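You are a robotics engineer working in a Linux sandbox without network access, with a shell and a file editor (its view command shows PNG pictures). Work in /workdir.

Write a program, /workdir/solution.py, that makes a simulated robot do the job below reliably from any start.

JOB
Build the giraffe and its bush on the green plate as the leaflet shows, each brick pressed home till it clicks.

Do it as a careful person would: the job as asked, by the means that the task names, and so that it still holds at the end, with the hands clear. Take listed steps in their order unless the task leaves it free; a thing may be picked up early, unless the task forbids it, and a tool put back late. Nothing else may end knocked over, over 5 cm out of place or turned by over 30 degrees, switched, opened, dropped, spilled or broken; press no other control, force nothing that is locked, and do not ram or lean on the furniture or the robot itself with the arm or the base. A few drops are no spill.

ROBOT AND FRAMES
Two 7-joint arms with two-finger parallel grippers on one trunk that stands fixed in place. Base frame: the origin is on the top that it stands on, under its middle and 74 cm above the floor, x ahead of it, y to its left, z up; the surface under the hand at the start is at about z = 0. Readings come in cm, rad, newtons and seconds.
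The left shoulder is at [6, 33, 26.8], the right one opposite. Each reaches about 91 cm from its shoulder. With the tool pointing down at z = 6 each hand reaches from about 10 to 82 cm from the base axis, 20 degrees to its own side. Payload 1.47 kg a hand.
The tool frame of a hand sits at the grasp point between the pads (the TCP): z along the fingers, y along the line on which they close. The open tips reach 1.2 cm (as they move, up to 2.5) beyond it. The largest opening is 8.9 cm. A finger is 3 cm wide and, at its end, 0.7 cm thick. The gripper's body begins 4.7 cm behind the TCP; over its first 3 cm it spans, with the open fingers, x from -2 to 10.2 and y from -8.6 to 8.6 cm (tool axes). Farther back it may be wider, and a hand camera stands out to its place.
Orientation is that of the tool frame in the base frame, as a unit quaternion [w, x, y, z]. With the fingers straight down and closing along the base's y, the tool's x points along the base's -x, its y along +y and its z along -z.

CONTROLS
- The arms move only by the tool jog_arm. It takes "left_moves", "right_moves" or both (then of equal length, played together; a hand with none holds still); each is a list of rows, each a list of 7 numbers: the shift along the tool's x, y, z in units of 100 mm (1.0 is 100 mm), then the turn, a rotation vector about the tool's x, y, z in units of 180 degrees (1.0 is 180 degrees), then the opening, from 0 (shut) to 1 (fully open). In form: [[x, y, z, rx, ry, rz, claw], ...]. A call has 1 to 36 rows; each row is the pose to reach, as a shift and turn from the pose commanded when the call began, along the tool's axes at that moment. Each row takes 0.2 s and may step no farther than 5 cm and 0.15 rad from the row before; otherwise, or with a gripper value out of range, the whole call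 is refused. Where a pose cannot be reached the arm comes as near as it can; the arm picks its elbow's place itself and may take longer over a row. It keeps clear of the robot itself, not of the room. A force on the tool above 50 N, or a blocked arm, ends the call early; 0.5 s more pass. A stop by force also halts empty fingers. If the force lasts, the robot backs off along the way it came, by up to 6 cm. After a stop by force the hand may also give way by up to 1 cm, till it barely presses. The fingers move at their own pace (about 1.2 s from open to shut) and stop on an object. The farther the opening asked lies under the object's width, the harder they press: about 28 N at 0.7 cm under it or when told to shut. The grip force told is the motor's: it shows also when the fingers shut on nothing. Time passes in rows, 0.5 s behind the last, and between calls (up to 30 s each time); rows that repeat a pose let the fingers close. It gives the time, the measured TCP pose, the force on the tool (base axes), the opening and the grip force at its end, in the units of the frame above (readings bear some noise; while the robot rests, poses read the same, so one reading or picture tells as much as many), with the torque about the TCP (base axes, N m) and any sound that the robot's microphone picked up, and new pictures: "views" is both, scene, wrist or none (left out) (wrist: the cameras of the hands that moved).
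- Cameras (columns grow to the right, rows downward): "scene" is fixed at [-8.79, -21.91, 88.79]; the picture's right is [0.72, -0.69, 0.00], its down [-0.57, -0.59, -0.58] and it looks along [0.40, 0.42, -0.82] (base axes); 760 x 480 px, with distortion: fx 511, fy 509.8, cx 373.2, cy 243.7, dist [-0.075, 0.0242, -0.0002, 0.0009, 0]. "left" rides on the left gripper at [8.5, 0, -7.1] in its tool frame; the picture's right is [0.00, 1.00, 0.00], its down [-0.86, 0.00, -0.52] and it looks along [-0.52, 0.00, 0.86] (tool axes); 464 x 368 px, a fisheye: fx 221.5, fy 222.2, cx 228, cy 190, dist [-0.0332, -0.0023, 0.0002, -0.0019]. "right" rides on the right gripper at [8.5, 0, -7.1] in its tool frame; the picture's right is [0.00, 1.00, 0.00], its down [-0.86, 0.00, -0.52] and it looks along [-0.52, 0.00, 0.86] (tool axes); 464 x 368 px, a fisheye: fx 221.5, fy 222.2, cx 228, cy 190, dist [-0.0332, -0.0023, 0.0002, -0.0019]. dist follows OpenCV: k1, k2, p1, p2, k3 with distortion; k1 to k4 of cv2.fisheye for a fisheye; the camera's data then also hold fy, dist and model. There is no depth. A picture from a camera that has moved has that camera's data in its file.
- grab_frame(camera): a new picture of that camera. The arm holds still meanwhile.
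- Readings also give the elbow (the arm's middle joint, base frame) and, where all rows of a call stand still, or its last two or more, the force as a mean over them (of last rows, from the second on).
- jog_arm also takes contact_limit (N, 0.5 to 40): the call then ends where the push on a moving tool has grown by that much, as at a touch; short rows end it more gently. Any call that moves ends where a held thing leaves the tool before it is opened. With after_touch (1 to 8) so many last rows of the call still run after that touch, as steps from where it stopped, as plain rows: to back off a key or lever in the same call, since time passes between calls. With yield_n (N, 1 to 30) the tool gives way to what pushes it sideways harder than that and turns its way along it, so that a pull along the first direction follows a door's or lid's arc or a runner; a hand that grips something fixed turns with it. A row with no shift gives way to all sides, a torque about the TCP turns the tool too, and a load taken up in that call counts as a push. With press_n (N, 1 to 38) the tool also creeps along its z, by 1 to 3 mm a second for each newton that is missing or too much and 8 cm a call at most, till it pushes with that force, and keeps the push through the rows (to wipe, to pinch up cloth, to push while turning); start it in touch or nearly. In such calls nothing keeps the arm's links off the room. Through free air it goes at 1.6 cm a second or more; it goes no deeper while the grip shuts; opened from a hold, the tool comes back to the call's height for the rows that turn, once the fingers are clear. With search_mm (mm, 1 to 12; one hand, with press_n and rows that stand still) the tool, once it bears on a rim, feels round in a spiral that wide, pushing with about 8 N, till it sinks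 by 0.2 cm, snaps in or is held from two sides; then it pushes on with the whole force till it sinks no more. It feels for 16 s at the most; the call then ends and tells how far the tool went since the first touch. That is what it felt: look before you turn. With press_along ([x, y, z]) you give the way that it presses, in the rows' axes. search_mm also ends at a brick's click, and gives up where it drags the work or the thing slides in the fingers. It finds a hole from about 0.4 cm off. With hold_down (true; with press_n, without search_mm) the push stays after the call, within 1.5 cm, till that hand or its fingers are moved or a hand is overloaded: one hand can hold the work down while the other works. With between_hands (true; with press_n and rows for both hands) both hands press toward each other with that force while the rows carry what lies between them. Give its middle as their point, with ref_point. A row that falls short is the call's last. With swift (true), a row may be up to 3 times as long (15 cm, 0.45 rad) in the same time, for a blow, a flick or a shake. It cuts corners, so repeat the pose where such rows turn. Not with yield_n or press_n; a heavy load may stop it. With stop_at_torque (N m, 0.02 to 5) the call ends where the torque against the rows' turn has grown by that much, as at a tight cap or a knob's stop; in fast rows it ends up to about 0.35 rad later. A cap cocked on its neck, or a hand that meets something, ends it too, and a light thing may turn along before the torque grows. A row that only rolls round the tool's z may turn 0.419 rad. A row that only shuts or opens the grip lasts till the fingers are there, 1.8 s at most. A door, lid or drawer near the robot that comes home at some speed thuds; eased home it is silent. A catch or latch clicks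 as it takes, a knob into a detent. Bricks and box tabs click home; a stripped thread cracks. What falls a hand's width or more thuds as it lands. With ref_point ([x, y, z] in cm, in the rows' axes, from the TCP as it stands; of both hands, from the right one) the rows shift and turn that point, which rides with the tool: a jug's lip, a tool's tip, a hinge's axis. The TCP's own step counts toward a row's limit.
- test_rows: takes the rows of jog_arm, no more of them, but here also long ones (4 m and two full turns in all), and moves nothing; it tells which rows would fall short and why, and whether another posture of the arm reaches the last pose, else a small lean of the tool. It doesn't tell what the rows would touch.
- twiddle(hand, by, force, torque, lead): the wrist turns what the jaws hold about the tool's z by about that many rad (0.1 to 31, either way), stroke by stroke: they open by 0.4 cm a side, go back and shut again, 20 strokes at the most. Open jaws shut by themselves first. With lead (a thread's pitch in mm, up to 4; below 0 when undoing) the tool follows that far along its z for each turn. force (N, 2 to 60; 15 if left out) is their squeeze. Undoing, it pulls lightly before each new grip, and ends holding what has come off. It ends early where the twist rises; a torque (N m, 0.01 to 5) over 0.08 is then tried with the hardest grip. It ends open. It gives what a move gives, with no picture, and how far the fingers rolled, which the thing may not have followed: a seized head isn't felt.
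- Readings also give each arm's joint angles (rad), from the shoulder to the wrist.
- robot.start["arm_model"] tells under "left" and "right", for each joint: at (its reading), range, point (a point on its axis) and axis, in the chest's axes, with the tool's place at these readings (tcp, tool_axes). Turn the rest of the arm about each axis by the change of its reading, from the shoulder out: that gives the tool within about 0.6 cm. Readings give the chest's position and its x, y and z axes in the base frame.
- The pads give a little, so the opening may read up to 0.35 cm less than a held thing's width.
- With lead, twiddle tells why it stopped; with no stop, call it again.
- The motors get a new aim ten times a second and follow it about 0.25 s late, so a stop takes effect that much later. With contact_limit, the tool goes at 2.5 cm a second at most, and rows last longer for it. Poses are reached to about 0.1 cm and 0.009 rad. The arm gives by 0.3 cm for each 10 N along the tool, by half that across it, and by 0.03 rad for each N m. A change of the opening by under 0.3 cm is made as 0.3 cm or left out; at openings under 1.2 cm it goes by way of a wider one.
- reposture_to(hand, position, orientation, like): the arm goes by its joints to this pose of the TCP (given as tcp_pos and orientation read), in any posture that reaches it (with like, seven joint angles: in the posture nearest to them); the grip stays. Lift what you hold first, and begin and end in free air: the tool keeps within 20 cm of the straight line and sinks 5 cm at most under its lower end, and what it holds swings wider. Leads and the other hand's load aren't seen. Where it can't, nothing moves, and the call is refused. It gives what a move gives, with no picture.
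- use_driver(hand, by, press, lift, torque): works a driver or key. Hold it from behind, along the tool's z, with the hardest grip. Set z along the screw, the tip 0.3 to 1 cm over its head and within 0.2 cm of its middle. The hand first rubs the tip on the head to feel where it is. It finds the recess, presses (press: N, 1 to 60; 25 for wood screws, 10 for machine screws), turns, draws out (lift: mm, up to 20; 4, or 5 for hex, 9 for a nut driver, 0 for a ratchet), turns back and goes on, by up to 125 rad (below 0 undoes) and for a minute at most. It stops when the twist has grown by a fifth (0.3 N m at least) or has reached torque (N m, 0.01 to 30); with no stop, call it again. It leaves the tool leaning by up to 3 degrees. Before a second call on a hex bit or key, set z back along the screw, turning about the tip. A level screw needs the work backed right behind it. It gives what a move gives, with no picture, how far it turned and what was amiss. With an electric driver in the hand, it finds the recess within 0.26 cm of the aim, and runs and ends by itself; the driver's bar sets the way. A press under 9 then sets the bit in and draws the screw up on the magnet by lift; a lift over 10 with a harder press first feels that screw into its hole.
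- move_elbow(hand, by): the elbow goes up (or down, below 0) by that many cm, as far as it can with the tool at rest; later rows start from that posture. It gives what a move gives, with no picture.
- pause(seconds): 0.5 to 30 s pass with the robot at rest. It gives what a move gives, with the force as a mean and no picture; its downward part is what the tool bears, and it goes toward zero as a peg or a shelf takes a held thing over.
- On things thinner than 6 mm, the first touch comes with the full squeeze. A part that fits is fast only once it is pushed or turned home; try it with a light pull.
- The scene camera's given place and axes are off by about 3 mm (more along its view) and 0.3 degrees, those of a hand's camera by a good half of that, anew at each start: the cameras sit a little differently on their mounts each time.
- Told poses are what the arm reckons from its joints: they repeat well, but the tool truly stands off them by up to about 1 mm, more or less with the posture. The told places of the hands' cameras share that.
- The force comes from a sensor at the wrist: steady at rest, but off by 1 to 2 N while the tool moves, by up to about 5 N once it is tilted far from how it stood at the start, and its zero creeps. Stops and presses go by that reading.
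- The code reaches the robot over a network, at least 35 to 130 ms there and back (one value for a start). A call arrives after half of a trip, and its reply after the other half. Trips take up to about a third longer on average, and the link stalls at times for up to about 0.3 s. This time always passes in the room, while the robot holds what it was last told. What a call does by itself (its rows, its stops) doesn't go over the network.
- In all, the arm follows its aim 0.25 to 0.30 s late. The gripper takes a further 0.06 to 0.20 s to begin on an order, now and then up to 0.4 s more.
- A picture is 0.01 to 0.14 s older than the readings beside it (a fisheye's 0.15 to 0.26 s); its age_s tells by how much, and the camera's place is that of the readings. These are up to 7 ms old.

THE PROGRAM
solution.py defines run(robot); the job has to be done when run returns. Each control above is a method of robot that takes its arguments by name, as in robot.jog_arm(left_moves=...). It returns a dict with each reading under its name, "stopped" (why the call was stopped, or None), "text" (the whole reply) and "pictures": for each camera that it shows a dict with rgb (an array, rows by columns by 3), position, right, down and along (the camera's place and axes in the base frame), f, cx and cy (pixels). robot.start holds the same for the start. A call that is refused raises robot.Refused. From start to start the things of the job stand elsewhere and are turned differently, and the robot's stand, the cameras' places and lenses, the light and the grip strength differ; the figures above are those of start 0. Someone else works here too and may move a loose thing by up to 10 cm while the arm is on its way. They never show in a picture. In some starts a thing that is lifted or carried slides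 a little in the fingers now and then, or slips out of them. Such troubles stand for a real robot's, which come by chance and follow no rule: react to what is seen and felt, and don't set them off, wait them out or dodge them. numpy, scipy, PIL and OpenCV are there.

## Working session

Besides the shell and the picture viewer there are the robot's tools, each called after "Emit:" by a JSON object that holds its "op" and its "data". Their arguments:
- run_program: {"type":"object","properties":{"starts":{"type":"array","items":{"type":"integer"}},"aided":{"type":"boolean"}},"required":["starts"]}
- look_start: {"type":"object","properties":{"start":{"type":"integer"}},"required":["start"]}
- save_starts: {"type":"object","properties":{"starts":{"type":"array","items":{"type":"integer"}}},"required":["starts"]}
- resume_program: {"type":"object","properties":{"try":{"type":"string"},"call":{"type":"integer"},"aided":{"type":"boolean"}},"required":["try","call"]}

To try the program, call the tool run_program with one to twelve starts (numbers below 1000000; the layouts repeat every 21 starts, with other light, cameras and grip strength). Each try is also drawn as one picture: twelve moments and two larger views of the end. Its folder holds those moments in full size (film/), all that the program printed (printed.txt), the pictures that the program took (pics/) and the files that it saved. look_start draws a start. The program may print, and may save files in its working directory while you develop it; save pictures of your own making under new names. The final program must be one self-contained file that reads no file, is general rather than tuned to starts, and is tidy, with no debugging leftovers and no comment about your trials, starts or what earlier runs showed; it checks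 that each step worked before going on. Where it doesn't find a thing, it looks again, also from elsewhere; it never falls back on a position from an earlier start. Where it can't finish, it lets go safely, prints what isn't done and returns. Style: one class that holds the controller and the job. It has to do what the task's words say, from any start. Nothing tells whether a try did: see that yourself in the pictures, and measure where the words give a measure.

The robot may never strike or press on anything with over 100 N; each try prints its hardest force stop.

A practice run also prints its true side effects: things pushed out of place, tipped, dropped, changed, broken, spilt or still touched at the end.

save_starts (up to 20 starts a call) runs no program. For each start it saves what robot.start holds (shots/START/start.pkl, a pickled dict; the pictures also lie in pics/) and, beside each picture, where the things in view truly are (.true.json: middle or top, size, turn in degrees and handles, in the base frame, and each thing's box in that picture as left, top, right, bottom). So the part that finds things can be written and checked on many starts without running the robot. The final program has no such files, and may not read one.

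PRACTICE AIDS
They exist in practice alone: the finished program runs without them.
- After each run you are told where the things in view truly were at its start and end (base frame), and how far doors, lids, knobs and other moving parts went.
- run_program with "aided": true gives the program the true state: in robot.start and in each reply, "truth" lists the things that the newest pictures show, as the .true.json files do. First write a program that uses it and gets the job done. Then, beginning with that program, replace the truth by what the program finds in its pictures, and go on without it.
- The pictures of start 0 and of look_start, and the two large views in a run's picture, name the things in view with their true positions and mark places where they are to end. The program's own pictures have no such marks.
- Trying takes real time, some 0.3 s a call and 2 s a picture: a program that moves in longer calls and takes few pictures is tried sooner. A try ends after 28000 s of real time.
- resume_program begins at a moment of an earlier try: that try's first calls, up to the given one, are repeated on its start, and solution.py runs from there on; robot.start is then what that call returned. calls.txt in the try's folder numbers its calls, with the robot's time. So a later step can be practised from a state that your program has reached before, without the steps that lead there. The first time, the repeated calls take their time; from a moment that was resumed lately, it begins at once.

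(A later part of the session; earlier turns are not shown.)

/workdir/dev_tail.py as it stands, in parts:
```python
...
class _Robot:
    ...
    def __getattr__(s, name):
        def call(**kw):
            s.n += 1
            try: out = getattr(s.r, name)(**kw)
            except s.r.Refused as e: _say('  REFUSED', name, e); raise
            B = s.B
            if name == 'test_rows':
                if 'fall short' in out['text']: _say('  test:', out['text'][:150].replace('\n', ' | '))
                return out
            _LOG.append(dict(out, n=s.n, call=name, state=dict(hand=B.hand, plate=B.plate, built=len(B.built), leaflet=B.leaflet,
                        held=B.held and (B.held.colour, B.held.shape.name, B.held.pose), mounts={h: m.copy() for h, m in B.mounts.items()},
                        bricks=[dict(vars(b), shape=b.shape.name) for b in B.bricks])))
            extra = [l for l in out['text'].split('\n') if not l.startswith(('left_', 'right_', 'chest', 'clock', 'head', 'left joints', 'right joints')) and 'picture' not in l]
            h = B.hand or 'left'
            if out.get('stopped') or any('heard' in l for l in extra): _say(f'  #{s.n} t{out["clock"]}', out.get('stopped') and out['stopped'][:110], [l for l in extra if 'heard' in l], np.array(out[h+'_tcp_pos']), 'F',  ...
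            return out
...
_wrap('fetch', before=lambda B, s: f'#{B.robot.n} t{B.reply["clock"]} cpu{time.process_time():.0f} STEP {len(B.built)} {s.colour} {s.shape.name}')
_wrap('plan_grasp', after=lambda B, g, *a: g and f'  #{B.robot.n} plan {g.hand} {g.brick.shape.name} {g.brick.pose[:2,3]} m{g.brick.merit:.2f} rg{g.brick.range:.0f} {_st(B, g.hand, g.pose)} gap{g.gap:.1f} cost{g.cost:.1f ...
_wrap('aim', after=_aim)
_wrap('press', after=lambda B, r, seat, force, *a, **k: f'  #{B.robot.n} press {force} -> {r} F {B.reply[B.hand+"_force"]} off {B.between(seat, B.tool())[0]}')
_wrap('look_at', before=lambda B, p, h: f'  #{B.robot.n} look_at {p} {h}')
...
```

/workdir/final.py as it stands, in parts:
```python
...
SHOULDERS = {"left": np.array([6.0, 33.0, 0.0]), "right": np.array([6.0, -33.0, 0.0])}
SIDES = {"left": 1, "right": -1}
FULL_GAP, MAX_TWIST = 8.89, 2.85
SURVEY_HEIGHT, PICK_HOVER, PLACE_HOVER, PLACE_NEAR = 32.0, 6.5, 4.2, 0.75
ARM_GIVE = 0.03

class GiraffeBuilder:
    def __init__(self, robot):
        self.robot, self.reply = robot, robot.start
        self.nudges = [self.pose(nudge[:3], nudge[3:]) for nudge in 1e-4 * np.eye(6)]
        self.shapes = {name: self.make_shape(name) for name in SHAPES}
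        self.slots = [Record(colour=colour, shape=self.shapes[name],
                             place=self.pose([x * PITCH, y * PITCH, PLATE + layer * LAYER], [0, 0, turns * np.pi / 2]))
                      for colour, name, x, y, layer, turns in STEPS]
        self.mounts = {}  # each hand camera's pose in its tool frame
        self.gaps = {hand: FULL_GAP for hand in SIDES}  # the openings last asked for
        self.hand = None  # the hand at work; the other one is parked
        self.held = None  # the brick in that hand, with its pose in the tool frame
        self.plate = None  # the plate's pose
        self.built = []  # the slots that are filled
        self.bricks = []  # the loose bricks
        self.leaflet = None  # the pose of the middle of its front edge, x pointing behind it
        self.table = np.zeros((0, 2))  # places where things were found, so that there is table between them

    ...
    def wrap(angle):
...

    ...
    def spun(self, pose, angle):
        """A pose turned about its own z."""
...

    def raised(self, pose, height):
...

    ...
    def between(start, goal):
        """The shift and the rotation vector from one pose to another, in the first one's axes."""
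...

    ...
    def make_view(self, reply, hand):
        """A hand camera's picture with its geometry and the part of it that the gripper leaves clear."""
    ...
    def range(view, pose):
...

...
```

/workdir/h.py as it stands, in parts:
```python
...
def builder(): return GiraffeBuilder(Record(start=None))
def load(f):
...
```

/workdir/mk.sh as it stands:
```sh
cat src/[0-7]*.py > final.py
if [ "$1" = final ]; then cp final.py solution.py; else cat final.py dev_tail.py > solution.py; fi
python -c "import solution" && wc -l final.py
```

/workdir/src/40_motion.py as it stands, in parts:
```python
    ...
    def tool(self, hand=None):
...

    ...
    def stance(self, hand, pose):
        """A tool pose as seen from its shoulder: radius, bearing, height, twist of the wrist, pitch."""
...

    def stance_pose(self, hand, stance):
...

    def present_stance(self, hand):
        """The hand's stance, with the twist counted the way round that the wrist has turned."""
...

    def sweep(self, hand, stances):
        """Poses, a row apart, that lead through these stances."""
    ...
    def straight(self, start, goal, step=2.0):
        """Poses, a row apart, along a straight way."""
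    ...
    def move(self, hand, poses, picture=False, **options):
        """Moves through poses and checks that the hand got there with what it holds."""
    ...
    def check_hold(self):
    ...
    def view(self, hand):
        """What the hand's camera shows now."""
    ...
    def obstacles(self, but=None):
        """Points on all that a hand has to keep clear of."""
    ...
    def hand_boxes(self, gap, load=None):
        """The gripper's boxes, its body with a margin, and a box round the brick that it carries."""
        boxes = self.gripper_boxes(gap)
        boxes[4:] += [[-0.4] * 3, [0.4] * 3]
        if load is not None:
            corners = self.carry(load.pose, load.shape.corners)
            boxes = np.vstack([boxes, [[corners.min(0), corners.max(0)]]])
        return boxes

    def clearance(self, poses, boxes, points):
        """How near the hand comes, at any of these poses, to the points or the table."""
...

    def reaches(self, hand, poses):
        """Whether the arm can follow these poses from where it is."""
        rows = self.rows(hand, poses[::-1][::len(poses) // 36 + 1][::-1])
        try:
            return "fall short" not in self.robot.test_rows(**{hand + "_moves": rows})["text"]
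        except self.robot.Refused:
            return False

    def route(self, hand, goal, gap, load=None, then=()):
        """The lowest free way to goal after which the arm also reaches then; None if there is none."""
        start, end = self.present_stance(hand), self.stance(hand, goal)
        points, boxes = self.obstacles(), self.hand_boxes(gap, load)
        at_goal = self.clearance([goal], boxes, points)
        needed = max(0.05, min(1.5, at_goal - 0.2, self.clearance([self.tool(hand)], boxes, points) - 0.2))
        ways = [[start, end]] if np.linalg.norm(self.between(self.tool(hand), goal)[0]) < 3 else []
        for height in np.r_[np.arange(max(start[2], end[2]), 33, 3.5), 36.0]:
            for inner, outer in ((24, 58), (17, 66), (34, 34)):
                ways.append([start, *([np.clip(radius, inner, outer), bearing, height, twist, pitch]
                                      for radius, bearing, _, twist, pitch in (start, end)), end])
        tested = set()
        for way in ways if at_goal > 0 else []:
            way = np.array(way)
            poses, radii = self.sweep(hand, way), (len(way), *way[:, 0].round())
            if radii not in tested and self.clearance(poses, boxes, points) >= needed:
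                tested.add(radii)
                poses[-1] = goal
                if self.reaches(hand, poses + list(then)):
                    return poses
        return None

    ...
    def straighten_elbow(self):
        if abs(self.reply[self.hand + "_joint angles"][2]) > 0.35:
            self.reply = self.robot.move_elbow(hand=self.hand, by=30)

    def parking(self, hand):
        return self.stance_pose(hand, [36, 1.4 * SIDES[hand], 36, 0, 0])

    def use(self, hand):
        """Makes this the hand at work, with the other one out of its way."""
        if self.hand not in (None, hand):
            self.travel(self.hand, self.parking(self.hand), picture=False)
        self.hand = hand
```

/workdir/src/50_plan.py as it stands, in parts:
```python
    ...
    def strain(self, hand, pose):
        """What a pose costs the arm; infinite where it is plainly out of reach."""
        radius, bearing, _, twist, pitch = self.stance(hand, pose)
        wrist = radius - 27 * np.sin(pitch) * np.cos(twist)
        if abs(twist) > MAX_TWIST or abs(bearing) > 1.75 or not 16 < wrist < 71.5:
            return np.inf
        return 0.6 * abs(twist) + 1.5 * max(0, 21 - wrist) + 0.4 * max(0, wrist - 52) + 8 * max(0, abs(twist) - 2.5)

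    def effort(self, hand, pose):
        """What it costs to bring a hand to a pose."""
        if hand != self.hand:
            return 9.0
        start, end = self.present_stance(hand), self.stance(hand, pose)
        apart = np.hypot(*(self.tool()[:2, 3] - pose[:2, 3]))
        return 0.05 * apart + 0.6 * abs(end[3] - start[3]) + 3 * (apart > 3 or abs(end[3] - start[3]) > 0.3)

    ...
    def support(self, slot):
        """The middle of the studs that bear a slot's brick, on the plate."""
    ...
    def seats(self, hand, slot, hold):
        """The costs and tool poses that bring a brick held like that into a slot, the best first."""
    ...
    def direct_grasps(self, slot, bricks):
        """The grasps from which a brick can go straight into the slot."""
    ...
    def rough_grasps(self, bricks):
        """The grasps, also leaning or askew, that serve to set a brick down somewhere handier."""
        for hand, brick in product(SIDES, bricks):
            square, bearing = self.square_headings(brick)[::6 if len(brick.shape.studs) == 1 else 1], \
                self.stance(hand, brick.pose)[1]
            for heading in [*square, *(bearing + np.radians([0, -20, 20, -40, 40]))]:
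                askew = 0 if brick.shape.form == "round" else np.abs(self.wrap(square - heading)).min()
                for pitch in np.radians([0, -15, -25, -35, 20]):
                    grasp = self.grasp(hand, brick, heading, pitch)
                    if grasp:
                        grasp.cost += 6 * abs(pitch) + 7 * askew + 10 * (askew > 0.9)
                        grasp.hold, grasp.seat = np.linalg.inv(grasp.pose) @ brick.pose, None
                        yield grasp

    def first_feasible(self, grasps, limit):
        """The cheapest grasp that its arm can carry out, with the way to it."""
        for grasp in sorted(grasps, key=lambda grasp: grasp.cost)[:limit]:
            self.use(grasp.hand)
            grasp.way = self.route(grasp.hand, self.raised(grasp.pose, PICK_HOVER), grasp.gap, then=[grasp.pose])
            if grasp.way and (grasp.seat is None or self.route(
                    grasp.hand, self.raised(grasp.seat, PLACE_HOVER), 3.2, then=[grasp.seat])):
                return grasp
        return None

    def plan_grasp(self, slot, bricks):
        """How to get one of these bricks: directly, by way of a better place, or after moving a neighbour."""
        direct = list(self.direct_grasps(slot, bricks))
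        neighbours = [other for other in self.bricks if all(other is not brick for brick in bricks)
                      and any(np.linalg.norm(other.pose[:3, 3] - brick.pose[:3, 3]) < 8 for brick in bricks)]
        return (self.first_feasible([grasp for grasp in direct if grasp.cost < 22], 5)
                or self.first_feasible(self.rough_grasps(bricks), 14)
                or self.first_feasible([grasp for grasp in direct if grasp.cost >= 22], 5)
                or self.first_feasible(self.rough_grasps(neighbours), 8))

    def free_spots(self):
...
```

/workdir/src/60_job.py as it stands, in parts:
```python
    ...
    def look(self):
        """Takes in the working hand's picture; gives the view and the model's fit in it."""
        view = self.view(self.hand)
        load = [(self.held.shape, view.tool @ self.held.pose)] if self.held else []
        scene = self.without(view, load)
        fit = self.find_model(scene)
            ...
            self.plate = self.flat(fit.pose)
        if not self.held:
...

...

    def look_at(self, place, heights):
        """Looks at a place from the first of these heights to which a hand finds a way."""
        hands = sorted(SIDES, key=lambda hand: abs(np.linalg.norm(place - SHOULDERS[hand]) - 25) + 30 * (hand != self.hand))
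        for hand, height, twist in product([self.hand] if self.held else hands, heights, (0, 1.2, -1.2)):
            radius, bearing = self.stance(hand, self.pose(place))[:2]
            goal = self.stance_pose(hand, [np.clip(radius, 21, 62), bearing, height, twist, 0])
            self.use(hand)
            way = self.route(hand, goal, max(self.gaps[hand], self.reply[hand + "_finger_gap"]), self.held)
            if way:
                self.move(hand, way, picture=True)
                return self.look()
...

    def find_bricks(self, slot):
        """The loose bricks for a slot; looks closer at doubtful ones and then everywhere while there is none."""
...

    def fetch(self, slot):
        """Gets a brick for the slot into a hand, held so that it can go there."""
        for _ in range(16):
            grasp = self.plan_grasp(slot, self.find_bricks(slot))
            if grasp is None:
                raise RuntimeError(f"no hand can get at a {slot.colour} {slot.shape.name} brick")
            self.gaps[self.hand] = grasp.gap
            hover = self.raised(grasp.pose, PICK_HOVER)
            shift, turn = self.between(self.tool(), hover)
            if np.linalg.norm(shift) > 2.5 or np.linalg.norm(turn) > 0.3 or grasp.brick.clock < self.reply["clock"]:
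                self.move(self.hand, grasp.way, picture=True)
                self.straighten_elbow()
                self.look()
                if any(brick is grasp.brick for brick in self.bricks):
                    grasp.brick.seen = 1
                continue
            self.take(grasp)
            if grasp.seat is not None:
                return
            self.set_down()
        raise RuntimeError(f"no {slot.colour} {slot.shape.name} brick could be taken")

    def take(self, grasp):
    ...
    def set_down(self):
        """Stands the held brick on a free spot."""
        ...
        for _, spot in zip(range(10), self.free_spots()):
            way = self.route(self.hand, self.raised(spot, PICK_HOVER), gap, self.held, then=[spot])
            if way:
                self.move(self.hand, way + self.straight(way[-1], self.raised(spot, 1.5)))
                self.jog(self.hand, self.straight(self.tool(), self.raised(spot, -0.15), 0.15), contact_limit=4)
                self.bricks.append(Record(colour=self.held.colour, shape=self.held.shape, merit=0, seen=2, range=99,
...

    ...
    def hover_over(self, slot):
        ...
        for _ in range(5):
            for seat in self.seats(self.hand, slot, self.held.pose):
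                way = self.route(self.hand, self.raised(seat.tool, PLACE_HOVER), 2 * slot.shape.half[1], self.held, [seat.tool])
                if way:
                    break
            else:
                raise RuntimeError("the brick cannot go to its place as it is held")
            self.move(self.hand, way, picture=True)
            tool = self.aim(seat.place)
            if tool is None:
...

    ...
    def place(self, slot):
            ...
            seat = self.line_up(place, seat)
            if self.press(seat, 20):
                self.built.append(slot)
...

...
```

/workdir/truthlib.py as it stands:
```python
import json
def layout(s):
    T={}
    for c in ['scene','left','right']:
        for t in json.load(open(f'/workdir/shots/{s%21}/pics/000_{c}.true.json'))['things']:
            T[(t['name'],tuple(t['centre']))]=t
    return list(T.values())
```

```bash
cd /workdir && cat > ed.py <<'E'
import glob
def rep(a,b,n=1):
    hits=[f for f in glob.glob('/workdir/src/*.py') if a in open(f).read()]
    assert len(hits)==1,(hits,a[:70]); s=open(hits[0]).read(); assert n is None or s.count(a)==n,(s.count(a),a[:70]); open(hits[0],'w').write(s.replace(a,b))
def meth(name,new):
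    import re
    for f in glob.glob('/workdir/src/*.py'):
        s=open(f).read(); m=re.search(r'(    @staticmethod\n)?    def '+name+r'\(.*?(?=\n    (?:@|def |# -)|\n\ndef |\Z)',s,re.S)
        if m: open(f,'w').write(s[:m.start()]+(new.strip('\n')+'\n' if new else '')+s[m.end()+(0 if new else 1):]); return
    raise KeyError(name)
E
python - <<'E'
from ed import *
meth('reaches','''
    def short_rows(self, hand, poses):
        """Whether the arm would fall short anywhere along these poses, and whether at the last one."""
        rows = self.rows(hand, poses[::-1][::len(poses) // 36 + 1][::-1])
        try:
            short = self.robot.test_rows(**{hand + "_moves": rows}).get(hand + " hand would fall short", "")
        except self.robot.Refused:
            return True, False
        return bool(short), f"{len(rows)} (" in short
''')
rep('''                if self.reaches(hand, poses + list(then)):
                    return poses
''','''                short, at_end = self.short_rows(hand, poses + list(then))
                if not short:
                    return poses
                if at_end:
                    break
''')
rep('''        if abs(twist) > MAX_TWIST or abs(bearing) > 1.75 or not 16 < wrist < 71.5:
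            return np.inf
        return 0.6 * abs(twist) + 1.5 * max(0, 21 - wrist) + 0.4 * max(0, wrist - 52) + 8 * max(0, abs(twist) - 2.5)''',
'''        if abs(twist) > MAX_TWIST or abs(bearing) > 1.75 or not 17.5 < wrist < 71.5:
            return np.inf
        for other, failed in self.beyond_reach:
            if other == hand and np.abs(pose - failed)[:3, 3].max() < 0.8 and np.abs(pose - failed)[:3, :3].max() < 0.14:
                return np.inf
        return 0.6 * abs(twist) + 2 * max(0, 21.5 - wrist) + 0.4 * max(0, wrist - 52) + 8 * max(0, abs(twist) - 2.5)''')
rep('            return 9.0','            return 16.0')
rep('grasp.cost += 6 * abs(pitch)','grasp.cost += 12 + 6 * abs(pitch)')
meth('first_feasible','''
    def first_feasible(self, grasps):
        """The cheapest grasp that its arm can carry out, with the way to it."""
        for grasp in sorted(grasps, key=lambda grasp: grasp.cost):
            stops = [(grasp.pose, PICK_HOVER, grasp.gap)]
            if grasp.seat is not None:
                stops.insert(0, (grasp.seat, PLACE_HOVER, 2 * grasp.brick.shape.half[1]))
            if any(self.strain(grasp.hand, pose) == np.inf for pose, _, _ in stops):
                continue
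            self.use(grasp.hand)
            for pose, hover, gap in stops:
                grasp.way = self.route(grasp.hand, self.raised(pose, hover), gap, then=[pose])
                if grasp.way is None:
                    self.beyond_reach.append((grasp.hand, pose))
                    break
            else:
                return grasp
        return None
''')
meth('plan_grasp','''
    def plan_grasp(self, slot, bricks):
        """How to get one of these bricks: directly, by way of a better place, or after moving a neighbour."""
        neighbours = [other for other in self.bricks if all(other is not brick for brick in bricks)
                      and any(np.linalg.norm(other.pose[:3, 3] - brick.pose[:3, 3]) < 8 for brick in bricks)]
        direct = list(self.direct_grasps(slot, bricks))
        return (self.first_feasible([grasp for grasp in direct if grasp.cost < 14])
                or self.first_feasible(direct + list(self.rough_grasps(bricks)))
                or self.first_feasible(self.rough_grasps(neighbours)))
''')
rep('''        self.built = []  # the slots''','''        self.beyond_reach = []  # hands and tool poses that were found not to go together
        self.built = []  # the slots''')
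rep('''        for _ in range(16):
            grasp = self.plan''','''        self.beyond_reach = []
        for _ in range(16):
            grasp = self.plan''')
rep('''                self.straighten_elbow()
''','')
rep('''        self.hand = hand
''','''        self.hand = hand
''')
rep('''        self.beyond_reach = []
        for _ in''','''        self.beyond_reach = []
        self.straighten_elbow()
        for _ in''')
rep('if abs(self.reply[self.hand + "_joint angles"][2]) > 0.35:','if self.hand and abs(self.reply[self.hand + "_joint angles"][2]) > 0.35:')
rep('[36, 1.4 * SIDES[hand], 36, 0, 0]','[42, 1.45 * SIDES[hand], 37, 0, 0]')
meth('press','''
    def press(self, seat, most, least=0.0):
        """Presses down over a pose, step by step, till it clicks or the force is at its most; counts the clicks.

        The arm gives outward under the push, so each step leans inward and also
        yields to the sideways force that is left. At the end the push is taken off.
        """
        hand, clicks = self.hand, 0
        self.move(hand, self.straight(self.tool(), self.raised(seat, PLACE_NEAR - 0.1), 0.5))
        aim, rest = self.tool(), np.array(self.reply[hand + "_force"])
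        inward = -np.r_[self.wrap(0) + (seat[:2, 3] - SHOULDERS[hand][:2]) / self.stance(hand, seat)[0], 0]
        force, self.trace = np.zeros(3), []
        for _ in range(20):
            depth = 0.2 if force[2] < most - 6 else 0.12
            step = np.r_[0.012 * force[:2] + 0.6 * (seat - self.tool())[:2, 3] * (force[2] > 1), -depth]
            goal = self.pose(step + ARM_LEAN * depth * inward * (force[2] > 1)) @ aim
            self.jog(hand, self.straight(aim, goal, 0.11), base=aim)
            aim = self.tool() if self.reply["stopped"] else goal
            force = self.reply[hand + "_force"] - rest
            clicks += self.reply["text"].count("click")
            self.trace.append((*force, *(self.tool() - seat)[:3, 3], clicks))
            if force[2] > (least if clicks else most) or self.tool()[2, 3] < seat[2, 3] - 0.3:
                break
        self.jog(hand, self.straight(aim, self.tool(), 0.5), base=aim)
        return clicks
''')
rep('self.wrap(0) + (seat','(seat')
meth('rows','''
    def rows(self, hand, poses, base=None):
        """The rows for poses, counted from base: the pose last commanded, which in free air is the measured one."""
        base, claw = self.tool(hand) if base is None else base, min(1.0, self.gaps[hand] / FULL_GAP)
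        return [[*map(float, np.r_[shift / 10, turn / np.pi]), float(claw)]
                for shift, turn in (self.between(base, pose) for pose in poses)]
''')
meth('jog','''
    def jog(self, hand, poses, base=None, **options):
        self.reply = self.robot.jog_arm(**{hand + "_moves": self.rows(hand, poses, base)}, **options)
        return self.reply
''')
rep('ARM_GIVE = 0.03','ARM_LEAN = 0.4')
rep('if self.press(seat, 20):','if self.press(seat, 22, 22 if slot.shape.name == "2x6" else 0):')
rep('''            self.view(self.hand)
        raise''','''        raise''')
s=open('dev_tail.py').read()
s=s.replace('''F {B.reply[B.hand+"_force"]} off {B.between(seat, B.tool())[0]}')''','''Fz {np.array(B.trace)[:,2].round(0)} z {np.array(B.trace)[:,5]} last {np.array(B.trace[-1])} maxlat {np.hypot(*np.array(B.trace)[:,:2].T).max():.1f}')''')
s=s.replace("if out.get('stopped') or any('heard' in l for l in extra)","if out.get('stopped') or any('heard' in l and 'click' not in l for l in extra)")
open('dev_tail.py','w').write(s)
E
sh mk.sh
```

```text
1161 final.py
```

Emit:
{"op": "run_program", "data": {"starts": [5], "aided": true}}

```text
start 5: the program ran to its end; ended at 284 s after 177 calls; force stops 0; side effects: none; picture: runs/010_start5/film.png
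truly, at the start (base frame, cm): green base plate middle [25.5, 16.5, 0.5], turned -23.0 degrees; brown two-by-two brick middle [16.6, 48.5, 1.2], turned -51.0 degrees; brown two-by-two brick middle [21.3, 57.4, 1.2], turned -71.0 degrees; light green round brick middle [23.6, 31.8, 1.2], turned 176.0 degrees; yellow two-by-two brick middle [35.1, 31.8, 1.2], turned -160.0 degrees; yellow two-by-two brick middle [41.3, 48.8, 1.2], turned 137.0 degrees; yellow two-by-six brick middle [26.2, -15.0, 1.2], turned -48.0 degrees; yellow two-by-two sloped brick middle [38.7, 42.6, 1.2], turned 55.0 degrees; orange two-by-two brick middle [31.6, 49.6, 1.2], turned -173.0 degrees; yellow two-by-two brick middle [22.1, 51.1, 1.2], turned -97.0 degrees; yellow two-by-two sloped brick middle [24.0, 37.3, 1.2], turned 6.0 degrees; orange two-by-two brick middle [29.5, 41.9, 1.2], turned -87.0 degrees; yellow two-by-two brick middle [28.9, 56.0, 1.2], turned 164.0 degrees; orange two-by-two brick middle [18.4, 42.1, 1.2], turned 68.0 degrees; yellow two-by-three brick middle [22.6, -2.9, 1.2], turned -63.0 degrees; yellow two-by-three sloped brick middle [28.7, 3.3, 1.2], turned 89.0 degrees
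truly, at the end (base frame, cm): green base plate middle [25.5, 16.5, 0.5], turned -23.0 degrees; brown two-by-two brick middle [16.6, 48.5, 1.2], turned -51.0 degrees; brown two-by-two brick middle [21.3, 57.4, 1.2], turned -71.0 degrees; light green round brick middle [30.5, 25.6, 1.2], turned 162.0 degrees; yellow two-by-two brick middle [35.1, 31.8, 1.2], turned -160.0 degrees; yellow two-by-two brick middle [41.3, 48.8, 1.2], turned 137.0 degrees; yellow two-by-six brick middle [26.2, -15.0, 1.2], turned -48.0 degrees; yellow two-by-two sloped brick middle [38.7, 42.6, 1.2], turned 55.0 degrees; orange two-by-two brick middle [31.6, 49.6, 1.2], turned -173.0 degrees; yellow two-by-two brick middle [22.1, 51.1, 1.2], turned -97.0 degrees; yellow two-by-two sloped brick middle [24.0, 37.3, 1.2], turned 6.0 degrees; orange two-by-two brick middle [29.5, 41.9, 1.2], turned -87.0 degrees; yellow two-by-two brick middle [28.9, 56.0, 1.2], turned 164.0 degrees; orange two-by-two brick middle [18.4, 42.1, 1.2], turned 68.0 degrees; yellow two-by-three brick middle [22.6, -2.9, 1.2], turned -63.0 degrees; yellow two-by-three sloped brick middle [28.7, 3.3, 1.2], turned 89.0 degrees
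END built 0 calls 177 t 284.3 cpu 21 setbacks 1
```

```bash
cd /workdir && cut -c1-230 $(ls -d runs/* | tail -1)/trace.txt | head -120
```

```text
#10 survey plate [25.4  16.51] -23 leaflet [46.5 20. ] ['b1x1 round', 'b1x1 round', 'b2x2', 'b2x2', 'l2x2 round', 'o2x2', 'o2x2', 'o2x2', 'y2x2', 'y2x2', 'y2x2', 'y2x2', 'y2x2 slope', 'y2x2 slope', 'y2x3', 'y2x3 slope', 'y2x6']
#10 t33.5 cpu6 STEP 0 lime 2x2 round
  test: right hand would fall short: row 16, 17, 18, 19, 20, 21, 22, 23, 24, 25 (row 16: joint 7 at its end (1 is at the shoulder); short by 1.2 cm and 1.117 
  test: left hand would fall short: row 20, 22, 23, 24, 25 (row 20: the arm would meet the robot's body; short by 0.7 cm and 0.052 rad; another posture of the
  test: right hand would fall short: row 24, 25, 26, 27, 28 (row 24: the arm would meet the other arm; short by 3.2 cm and 0.035 rad; another posture of the a
  test: right hand would fall short: row 24, 25, 26, 27, 28 (row 24: the arm would meet the other arm; short by 2.3 cm and 0.035 rad; another posture of the a
  test: right hand would fall short: row 24, 25, 26, 27, 28 (row 24: the arm would meet the other arm; short by 3.2 cm and 0.035 rad; another posture of the a
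  test: right hand would fall short: row 22, 23, 24, 25, 26, 27, 28 (row 22: joint 7 at its end (1 is at the shoulder); short by 2.1 cm and 1.937 rad; another
  test: right hand would fall short: row 18, 19, 20, 21, 22, 23, 24, 25, 26, 27, 28 (row 18: joint 7 at its end (1 is at the shoulder); short by 1.4 cm and 1.
  test: left hand would fall short: row 29 (row 29: the arm would meet the robot's body; short by 1.9 cm and 0.0 rad; another posture of the arm reaches the l
  test: left hand would fall short: row 16, 17, 18 (row 16: the arm would meet the robot's body; short by 5.1 cm and 0.0 rad; another posture of the arm reach
  #26 plan left 2x2 round [23.61 31.91] m1.96 rg48 r18 psi0 p0 gap4.2 cost38.5 ROUGH
  #28 plan left 2x2 round [23.65 31.9 ] m2.10 rg18 r18 psi0 p0 gap4.2 cost22.4 ROUGH
  #32 set_down
  #38 plan left 2x2 round [30.5 25.5] m2.10 rg18 r26 psi0 p0 gap4.7 cost13.4 ROUGH
  #42 set_down
  #48 plan left 2x2 round [30.58 25.48] m2.10 rg18 r26 psi0 p0 gap4.7 cost13.4 ROUGH
  #52 set_down
  #55 t95.2 stopped in row 11 (left hand): the force on the tool changed by as much as was asked; the commanded pose now l [] [30.51 25.45  3.07] F [0.2, -0.5, 0.3] gap 3.17
  #58 plan left 2x2 round [30.53 25.46] m2.10 rg18 r26 psi0 p0 gap4.7 cost13.4 ROUGH
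  #62 set_down
  #68 plan left 2x2 round [30.63 25.5 ] m2.08 rg18 r26 psi0 p0 gap4.7 cost13.4 ROUGH
  #72 set_down
  #75 t126.5 stopped in row 12 (left hand): the force on the tool changed by as much as was asked; the commanded pose now l [] [30.49 25.5   3.13] F [0.0, -0.1, 0.4] gap 3.17
  #78 plan left 2x2 round [30.54 25.5 ] m2.11 rg18 r26 psi0 p0 gap4.7 cost13.4 ROUGH
  #82 set_down
  #88 plan left 2x2 round [30.57 25.48] m2.11 rg18 r26 psi0 p0 gap4.7 cost13.4 ROUGH
  #92 set_down
  #95 t157.0 stopped in row 11 (left hand): the force on the tool changed by as much as was asked; the commanded pose now l [] [30.59 25.52  3.1 ] F [-0.1, -0.3, 0.5] gap 3.17
  #98 plan left 2x2 round [30.61 25.57] m2.08 rg18 r26 psi0 p0 gap4.7 cost13.4 ROUGH
  #102 set_down
  #108 plan left 2x2 round [30.59 25.53] m2.08 rg18 r26 psi0 p0 gap4.7 cost13.4 ROUGH
  #112 set_down
  #118 plan left 2x2 round [30.55 25.5 ] m2.08 rg18 r26 psi0 p0 gap4.7 cost13.4 ROUGH
  #122 set_down
  #125 t203.1 stopped in row 11 (left hand): the force on the tool changed by as much as was asked; the commanded pose now l [] [30.54 25.53  3.07] F [-0.1, -0.4, 0.3] gap 3.17
  #128 plan left 2x2 round [30.48 25.58] m2.09 rg18 r26 psi0 p0 gap4.7 cost13.4 ROUGH
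  #132 set_down
  #135 t218.6 stopped in row 11 (left hand): the force on the tool changed by as much as was asked; the commanded pose now l [] [30.51 25.47  3.12] F [0.2, -0.4, 0.4] gap 3.17
  #138 plan left 2x2 round [30.55 25.47] m2.04 rg18 r26 psi0 p0 gap4.7 cost13.4 ROUGH
  #142 set_down
  #145 t234.4 stopped in row 12 (left hand): the force on the tool changed by as much as was asked; the commanded pose now l [] [30.63 25.57  3.07] F [0.2, -0.5, 0.3] gap 3.17
  #148 plan left 2x2 round [30.6  25.63] m2.11 rg18 r26 psi0 p0 gap4.7 cost13.4 ROUGH
  #152 set_down
  #155 t250.2 stopped in row 11 (left hand): the force on the tool changed by as much as was asked; the commanded pose now l [] [30.49 25.51  3.05] F [0.1, -0.4, 0.3] gap 3.17
  #158 plan left 2x2 round [30.48 25.56] m2.08 rg18 r26 psi0 p0 gap4.7 cost13.4 ROUGH
  #162 set_down
  #168 plan left 2x2 round [30.6  25.44] m2.06 rg18 r26 psi0 p0 gap4.7 cost13.4 ROUGH
  #172 set_down
  #175 t280.8 stopped in row 11 (left hand): the force on the tool changed by as much as was asked; the commanded pose now l [] [30.52 25.55  3.11] F [0.2, -0.5, 0.4] gap 3.17
!! #177 fetch: RuntimeError('no lime 2x2 round brick could be taken')
Traceback (most recent call last):
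  File "solution.py", line 1219, in run
    try: B.run()
         ~~~~~^^
  File "solution.py", line 1155, in run
    self.fetch(slot)
    ~~~~~~~~~~^^^^^^
  File "solution.py", line 1193, in g
    try: r = f(self, *a, **k)
             ~^^^^^^^^^^^^^^^
  File "solution.py", line 1026, in fetch
    raise RuntimeError(f"no {slot.colour} {slot.shape.name} brick could be taken")
RuntimeError: no lime 2x2 round brick could be taken

END built 0 calls 177 t 284.3 cpu 21
```

```bash
cd /workdir && cat >> h.py <<'E'
def lastrun(s=None,k=-1): return sorted(glob.glob('runs/*_start%s'%('*' if s is None else s)))[k]
def getlog(d): return pickle.load(open(d+'/log.pkl','rb'))
def restore(r):
    B=builder(); S=r['state']; B.reply=r; B.hand=S['hand']; B.plate=S['plate']; B.built=B.slots[:S['built']]; B.leaflet=S['leaflet']; B.mounts=S['mounts']
    B.bricks=[Record(**dict(b,shape=B.shapes[b['shape']])) for b in S['bricks']]
    B.held=S['held'] and Record(colour=S['held'][0],shape=B.shapes[S['held'][1]],pose=S['held'][2]); return B
def at(L,n): return next(r for r in L if r['n']>=n)
def pview(B,r,h=None):
    h=h or B.hand; v=B.make_view(r,h); v.rgb=r['pictures'][h]['rgb']; v.truth=r.get('truth'); return v
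E
python - <<'E'
from h import *
L=getlog(lastrun())
for r in L[:22]: print(r['n'],r['call'],r['left_joint angles'],r['right_joint angles'])
B=restore(at(L,39)); b=[b for b in B.bricks if b.colour=='lime']
for g in B.direct_grasps(B.slots[0],b): print(g.hand,round(g.cost,1),B.stance(g.hand,g.pose),B.stance(g.hand,g.seat))
print(B.plate, B.support(B.slots[0]))
E
```

```text
1 jog_arm [-1.532, -0.257, -0.016, 2.18, -0.003, 1.218, 1.595] [0.731, -0.412, 0.22, 2.168, 0.086, 1.382, -0.084]
2 jog_arm [-1.532, -0.257, -0.016, 2.18, -0.003, 1.218, 1.595] [0.44, -0.407, -0.037, 2.178, -0.007, 1.37, 0.003]
3 jog_arm [-1.532, -0.257, -0.016, 2.18, -0.005, 1.218, 1.595] [0.126, -0.435, -0.342, 2.168, -0.145, 1.388, 0.14]
4 jog_arm [-1.532, -0.257, -0.016, 2.18, -0.005, 1.218, 1.595] [-0.237, -0.513, -0.597, 2.164, -0.279, 1.419, 0.274]
5 jog_arm [-1.532, -0.257, -0.016, 2.18, -0.005, 1.218, 1.595] [-0.356, -0.344, -0.895, 1.829, -0.267, 1.529, 0.234]
6 jog_arm [0.012, -0.606, 0.744, 2.155, 0.394, 1.466, -0.384] [-0.356, -0.344, -0.895, 1.831, -0.269, 1.529, 0.234]
7 jog_arm [-0.302, -0.483, 0.553, 2.157, 0.251, 1.415, -0.244] [-0.356, -0.344, -0.895, 1.831, -0.269, 1.529, 0.234]
8 jog_arm [-0.627, -0.426, 0.264, 2.175, 0.11, 1.375, -0.108] [-0.356, -0.344, -0.895, 1.831, -0.269, 1.529, 0.234]
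9 jog_arm [-0.962, -0.403, -0.033, 2.173, -0.009, 1.374, 0.003] [-0.356, -0.344, -0.895, 1.831, -0.269, 1.529, 0.234]
10 jog_arm [-1.138, -0.208, -0.271, 1.843, -0.056, 1.491, 0.051] [-0.356, -0.344, -0.895, 1.831, -0.269, 1.529, 0.234]
13 jog_arm [-1.138, -0.208, -0.271, 1.843, -0.056, 1.491, 0.051] [-0.354, -0.335, -0.904, 1.822, -0.257, 1.536, 0.234]
16 jog_arm [-1.138, -0.195, -0.274, 1.833, -0.054, 1.497, 0.049] [-0.354, -0.335, -0.904, 1.822, -0.257, 1.536, 0.234]
23 jog_arm [-1.138, -0.195, -0.274, 1.833, -0.054, 1.497, 0.049] [-0.356, -0.34, -0.892, 1.829, -0.271, 1.534, 0.237]
27 jog_arm [0.468, -1.173, -0.604, 3.157, -0.609, 1.159, 0.421] [-0.358, -0.342, -0.892, 1.831, -0.271, 1.534, 0.237]
29 jog_arm [0.756, -1.337, -1.178, 3.163, -1.182, 1.33, 0.716] [-0.358, -0.34, -0.892, 1.829, -0.271, 1.534, 0.237]
30 jog_arm [0.815, -1.421, -1.433, 3.157, -1.433, 1.419, 0.764] [-0.358, -0.34, -0.892, 1.829, -0.271, 1.534, 0.237]
31 jog_arm [0.815, -1.421, -1.431, 3.157, -1.433, 1.419, 0.764] [-0.358, -0.342, -0.892, 1.829, -0.271, 1.534, 0.237]
32 jog_arm [0.876, -1.574, -1.038, 3.093, -1.037, 1.599, 0.768] [-0.358, -0.342, -0.892, 1.829, -0.271, 1.534, 0.237]
34 jog_arm [1.47, -1.244, -1.428, 2.873, -1.346, 1.297, 0.899] [-0.358, -0.34, -0.892, 1.829, -0.271, 1.534, 0.236]
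35 jog_arm [1.497, -1.225, -1.496, 2.871, -1.405, 1.26, 0.92] [-0.358, -0.34, -0.894, 1.829, -0.271, 1.534, 0.236]
36 jog_arm [1.491, -1.23, -1.499, 2.869, -1.403, 1.258, 0.909] [-0.358, -0.34, -0.894, 1.829, -0.271, 1.534, 0.236]
37 jog_arm [1.443, -1.29, -1.213, 2.84, -1.143, 1.401, 0.86] [-0.358, -0.34, -0.894, 1.829, -0.271, 1.534, 0.236]
left 10.6 [25.62  -0.297  3.077  1.564  0.   ] [26.631 -0.818  3.717 -2.731 -0.   ]
left 10.6 [25.62  -0.297  3.077 -1.578  0.   ] [26.631 -0.818  3.717 -2.731  0.   ]
left 5.7 [25.62  -0.297  3.077 -0.007  0.   ] [26.631 -0.818  3.717 -2.731  0.   ]
right 23.4 [63.424  1.174  3.077  0.093  0.   ] [50.001  1.198  3.717  1.536 -0.   ]
right 24.3 [63.424  1.174  3.077  1.664  0.   ] [50.001  1.198  3.717  1.536  0.   ]
right 24.2 [63.424  1.174  3.077 -1.478  0.   ] [50.001  1.198  3.717  1.536  0.   ]
[[ 0.918  0.396  0.    25.477]
 [-0.396  0.918  0.    16.506]
 [ 0.     0.     1.     0.   ]
 [ 0.     0.     0.     1.   ]] [ 0.   -3.2   1.08]
```

```bash
cd /workdir && python - <<'E'
from h import *
L=getlog(lastrun())
B=restore(at(L,39)); b=[b for b in B.bricks if b.colour=='lime']; slot=B.slots[0]
g=next(B.direct_grasps(slot,b)); P=B.obstacles()
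for k in range(4):
    seat=B.plate@B.spun(slot.place,k*np.pi/2)@np.linalg.inv(g.hold); bx=B.hand_boxes(3.9)
    print(B.stance('left',seat),B.strain('left',seat),[round(B.clearance([B.raised(seat,.3)],bx[i:i+1],P),2) for i in range(len(bx))])
print(bx[:4], slot.shape.twins)
E
```

```text
[26.631 -0.818  3.717  0.411 -0.   ] 0.24637559555930588 [np.float64(0.94), np.float64(2.65), np.float64(3.0), np.float64(3.0), np.float64(0.14), np.float64(2.14), np.float64(3.0), np.float64(3.0), np.float64(3.0), np.float64(3.0), np.float64(3.0)]
[26.631 -0.818  3.717  1.981 -0.   ] 1.188853391636244 [np.float64(0.54), np.float64(2.54), np.float64(3.0), np.float64(3.0), np.float64(0.14), np.float64(2.14), np.float64(3.0), np.float64(3.0), np.float64(3.0), np.float64(3.0), np.float64(3.0)]
[26.631 -0.818  3.717 -2.731 -0.   ] 3.486313284522166 [np.float64(0.54), np.float64(2.54), np.float64(3.0), np.float64(3.0), np.float64(0.39), np.float64(2.17), np.float64(3.0), np.float64(3.0), np.float64(3.0), np.float64(3.0), np.float64(3.0)]
[26.631 -0.818  3.717 -1.16  -0.   ] 0.6961022005176319 [np.float64(0.54), np.float64(2.54), np.float64(3.0), np.float64(3.0), np.float64(0.14), np.float64(2.14), np.float64(3.0), np.float64(3.0), np.float64(3.0), np.float64(3.0), np.float64(3.0)]
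[[[-1.6    1.95   0.399]
  [ 1.6    2.65   2.399]]

 [[-1.6    1.95  -4.7  ]
  [ 1.6    3.25   0.399]]

 [[-1.9    1.95  -4.7  ]
  [ 1.9    3.95  -1.501]]

 [[-1.9    1.95  -4.7  ]
  [ 1.9    6.25  -2.601]]] 4
```

```bash
cd /workdir && python - <<'E'
from ed import *
rep('boxes[4:] +=','boxes[8:] +=')
meth('short_rows','''
    def reaches(self, hand, poses):
        """Whether the arm can follow these poses from where it is."""
        return "fall short" not in self.robot.test_rows(**{hand + "_moves": self.rows(hand, poses)})["text"]
''')
meth('route','''
    def route(self, hand, goal, inner, outer):
        """The lowest free way to goal that swings round the shoulder between two radii; None if there is none."""
        start, end = self.present_stance(hand), self.stance(hand, goal)
        points = self.obstacles()
        boxes = self.hand_boxes(max(self.gaps[hand], self.reply[hand + "_finger_gap"]), self.held)
        at_start, at_goal = (self.clearance([pose], boxes, points) for pose in (self.tool(hand), goal))
        ways = [[start, end]] if np.linalg.norm(self.between(self.tool(hand), goal)[0]) < 3 else []
        for height in np.r_[np.arange(max(start[2], end[2]), 33, 3.5), 37.0]:
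            ways.append([start, *([np.clip(radius, inner, outer), bearing, height, twist, pitch]
                                  for radius, bearing, _, twist, pitch in (start, end)), end])
        for way in ways if at_goal > 0 else []:
            poses = self.sweep(hand, np.array(way))
            if self.clearance(poses, boxes, points) >= max(0.05, min(1.5, at_start - 0.2, at_goal - 0.2)):
                return poses[:-1] + [goal]
        return None

    def follow(self, hand, poses, then=(), picture=True):
        """Follows a way stretch by stretch, with the elbow kept up; False where the arm would fall short."""
        stops = [*range(len(poses) - 6, 0, -14)][::-1] + [len(poses)]
        for first, last in zip([0] + stops, stops):
            if abs(self.reply[hand + "_joint angles"][2]) > 0.3:
                self.reply = self.robot.move_elbow(hand=hand, by=30)
                self.check_hold()
            final = last == len(poses)
            if not self.reaches(hand, poses[first:last] + list(then) * final):
                return False
            self.move(hand, poses[first:last], picture and final)
        return True
''')
meth('travel','''
    def travel(self, hand, goal, then=(), picture=True):
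        """Takes a hand to goal; False if it finds no way there, or could not go on from there to then."""
        self.use(hand)
        for inner, outer in ((24, 58), (18, 66), (34, 34)):
            way = self.route(hand, goal, inner, outer)
            if way and self.follow(hand, way, then, picture):
                return True
            if way and np.linalg.norm(self.between(self.tool(hand), goal)[0]) < 22 and inner == 24:
                break
        return False

    def hover(self, hand, pose, height, picture=True):
        """Takes a hand over a pose that it is to go down to; notes the pose if it is beyond reach."""
        arrived = self.travel(hand, self.raised(pose, height), [pose], picture)
        if not arrived:
            self.beyond_reach.append((hand, pose))
        return arrived
''')
meth('straighten_elbow','')
meth('use','''
    def park(self):
        if self.hand and not self.travel(self.hand, self.parking(self.hand), picture=False):
            raise RuntimeError(f"the {self.hand} hand finds no way aside")

    def use(self, hand):
        """Makes this the hand at work, with the other one out of its way."""
        if hand != self.hand:
            self.park()
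        self.hand = hand
''')
rep('not 17.5 < wrist < 71.5','not 19 < wrist < 71')
rep('2 * max(0, 21.5 - wrist)','1.5 * max(0, 22.5 - wrist)')
meth('first_feasible','')
meth('plan_grasp','''
    def plan_grasp(self, slot, bricks):
        """How to get one of these bricks: directly, by way of a better place, or after moving a neighbour."""
        neighbours = [other for other in self.bricks if all(other is not brick for brick in bricks)
                      and any(np.linalg.norm(other.pose[:3, 3] - brick.pose[:3, 3]) < 8 for brick in bricks)]
        grasps = list(self.direct_grasps(slot, bricks))
        if all(grasp.cost > 16 for grasp in grasps):
            grasps += self.rough_grasps(bricks)
        return min(grasps or self.rough_grasps(neighbours), key=lambda grasp: grasp.cost, default=None)
''')
rep('grasp.cost += 12 + 6 * abs(pitch)','grasp.cost += 16 + 6 * abs(pitch)')
rep('            return 16.0','            return 22.0 if self.hand else 3.0')
meth('look_at','''
    def look_at(self, place, heights):
        """Looks at a place from the first of these heights to which a hand finds a way."""
        hands = sorted(SIDES, key=lambda hand: np.linalg.norm(place - SHOULDERS[hand]) - 25 * (hand == self.hand))
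        for hand, height, twist in product([self.hand] if self.held else hands, heights, (0, 1.2, -1.2)):
            radius, bearing = self.stance(hand, self.pose(place))[:2]
            if self.travel(hand, self.stance_pose(hand, [np.clip(radius, 22, 62), bearing, height, twist, 0])):
                return self.look()
        raise RuntimeError("no hand finds a way to look there")
''')
meth('fetch','''
    def fetch(self, slot):
        """Gets a brick for the slot into a hand, held so that it can go there."""
        for _ in range(20):
            grasp = self.plan_grasp(slot, self.find_bricks(slot))
            if grasp is None:
                break
            self.use(grasp.hand)
            self.gaps[self.hand] = grasp.gap
            shift, turn = self.between(self.tool(), self.raised(grasp.pose, PICK_HOVER))
            if np.linalg.norm(shift) > 2.5 or np.linalg.norm(turn) > 0.3 or grasp.brick.clock < self.reply["clock"]:
                if self.hover(self.hand, grasp.pose, PICK_HOVER):
                    self.look()
                    if any(brick is grasp.brick for brick in self.bricks):
                        grasp.brick.seen = 1
                continue
            self.take(grasp)
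            if grasp.seat is not None:
                return
            self.set_down()
        raise RuntimeError(f"no hand can get at a {slot.colour} {slot.shape.name} brick")
''')
rep('''            way = self.route(self.hand, self.raised(spot, PICK_HOVER), gap, self.held, then=[spot])
            if way:
                self.move(self.hand, way + self.straight(way[-1], self.raised(spot, 1.5)))
''','''            if self.hover(self.hand, spot, PICK_HOVER, picture=False):
                self.move(self.hand, self.straight(self.tool(), self.raised(spot, 1.0)))
''')
rep('''            for seat in self.seats(self.hand, slot, self.held.pose):
                way = self.route(self.hand, self.raised(seat.tool, PLACE_HOVER), 2 * slot.shape.half[1], self.held, [seat.tool])
                if way:
                    break
            else:
                raise RuntimeError("the brick cannot go to its place as it is held")
            self.move(self.hand, way, picture=True)
''','''            seat = next((seat for seat in self.seats(self.hand, slot, self.held.pose)
                         if self.hover(self.hand, seat.tool, PLACE_HOVER)), None)
            if seat is None:
                raise RuntimeError("the brick cannot go to its place as it is held")
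''')
rep('''        self.travel(self.hand, self.parking(self.hand), picture=False)


def run''','''        self.park()


def run''')
E
sh mk.sh
```

```text
1144 final.py
```

Emit:
{"op": "run_program", "data": {"starts": [5], "aided": true}}

```text
start 5: the program ran to its end; ended at 104 s after 77 calls; force stops 0; side effects: giraffe is still touched; picture: runs/011_start5/film.png
truly, at the start (base frame, cm): green base plate middle [25.5, 16.5, 0.5], turned -23.0 degrees; brown two-by-two brick middle [16.6, 48.5, 1.2], turned -51.0 degrees; brown two-by-two brick middle [21.3, 57.4, 1.2], turned -71.0 degrees; light green round brick middle [23.6, 31.8, 1.2], turned 176.0 degrees; yellow two-by-two brick middle [35.1, 31.8, 1.2], turned -160.0 degrees; yellow two-by-two brick middle [41.3, 48.8, 1.2], turned 137.0 degrees; yellow two-by-six brick middle [26.2, -15.0, 1.2], turned -48.0 degrees; yellow two-by-two sloped brick middle [38.7, 42.6, 1.2], turned 55.0 degrees; orange two-by-two brick middle [31.6, 49.6, 1.2], turned -173.0 degrees; yellow two-by-two brick middle [22.1, 51.1, 1.2], turned -97.0 degrees; yellow two-by-two sloped brick middle [24.0, 37.3, 1.2], turned 6.0 degrees; orange two-by-two brick middle [29.5, 41.9, 1.2], turned -87.0 degrees; yellow two-by-two brick middle [28.9, 56.0, 1.2], turned 164.0 degrees; orange two-by-two brick middle [18.4, 42.1, 1.2], turned 68.0 degrees; yellow two-by-three brick middle [22.6, -2.9, 1.2], turned -63.0 degrees; yellow two-by-three sloped brick middle [28.7, 3.3, 1.2], turned 89.0 degrees
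truly, at the end (base frame, cm): green base plate middle [25.5, 16.5, 0.5], turned -23.0 degrees; brown two-by-two brick middle [16.6, 48.5, 1.2], turned -51.0 degrees; brown two-by-two brick middle [21.3, 57.4, 1.2], turned -71.0 degrees; light green round brick middle [23.6, 31.9, 6.6], turned 176.0 degrees; yellow two-by-two brick middle [35.1, 31.8, 1.2], turned -160.0 degrees; yellow two-by-two brick middle [41.3, 48.8, 1.2], turned 137.0 degrees; yellow two-by-two sloped brick middle [38.7, 42.6, 1.2], turned 55.0 degrees; orange two-by-two brick middle [31.6, 49.6, 1.2], turned -173.0 degrees; yellow two-by-two brick middle [22.1, 51.1, 1.2], turned -97.0 degrees; yellow two-by-two sloped brick middle [24.0, 37.3, 1.2], turned 6.0 degrees; orange two-by-two brick middle [29.5, 41.9, 1.2], turned -87.0 degrees; yellow two-by-two brick middle [28.9, 56.0, 1.2], turned 164.0 degrees; orange two-by-two brick middle [18.4, 42.1, 1.2], turned 68.0 degrees; yellow two-by-three brick middle [22.6, -2.9, 1.2], turned -63.0 degrees; yellow two-by-three sloped brick middle [28.7, 3.3, 1.2], turned 89.0 degrees; brown round brick middle [40.6, 31.7, 1.2], turned 104.0 degrees
END built 0 calls 77 t 104.1 cpu 9 setbacks 1
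```

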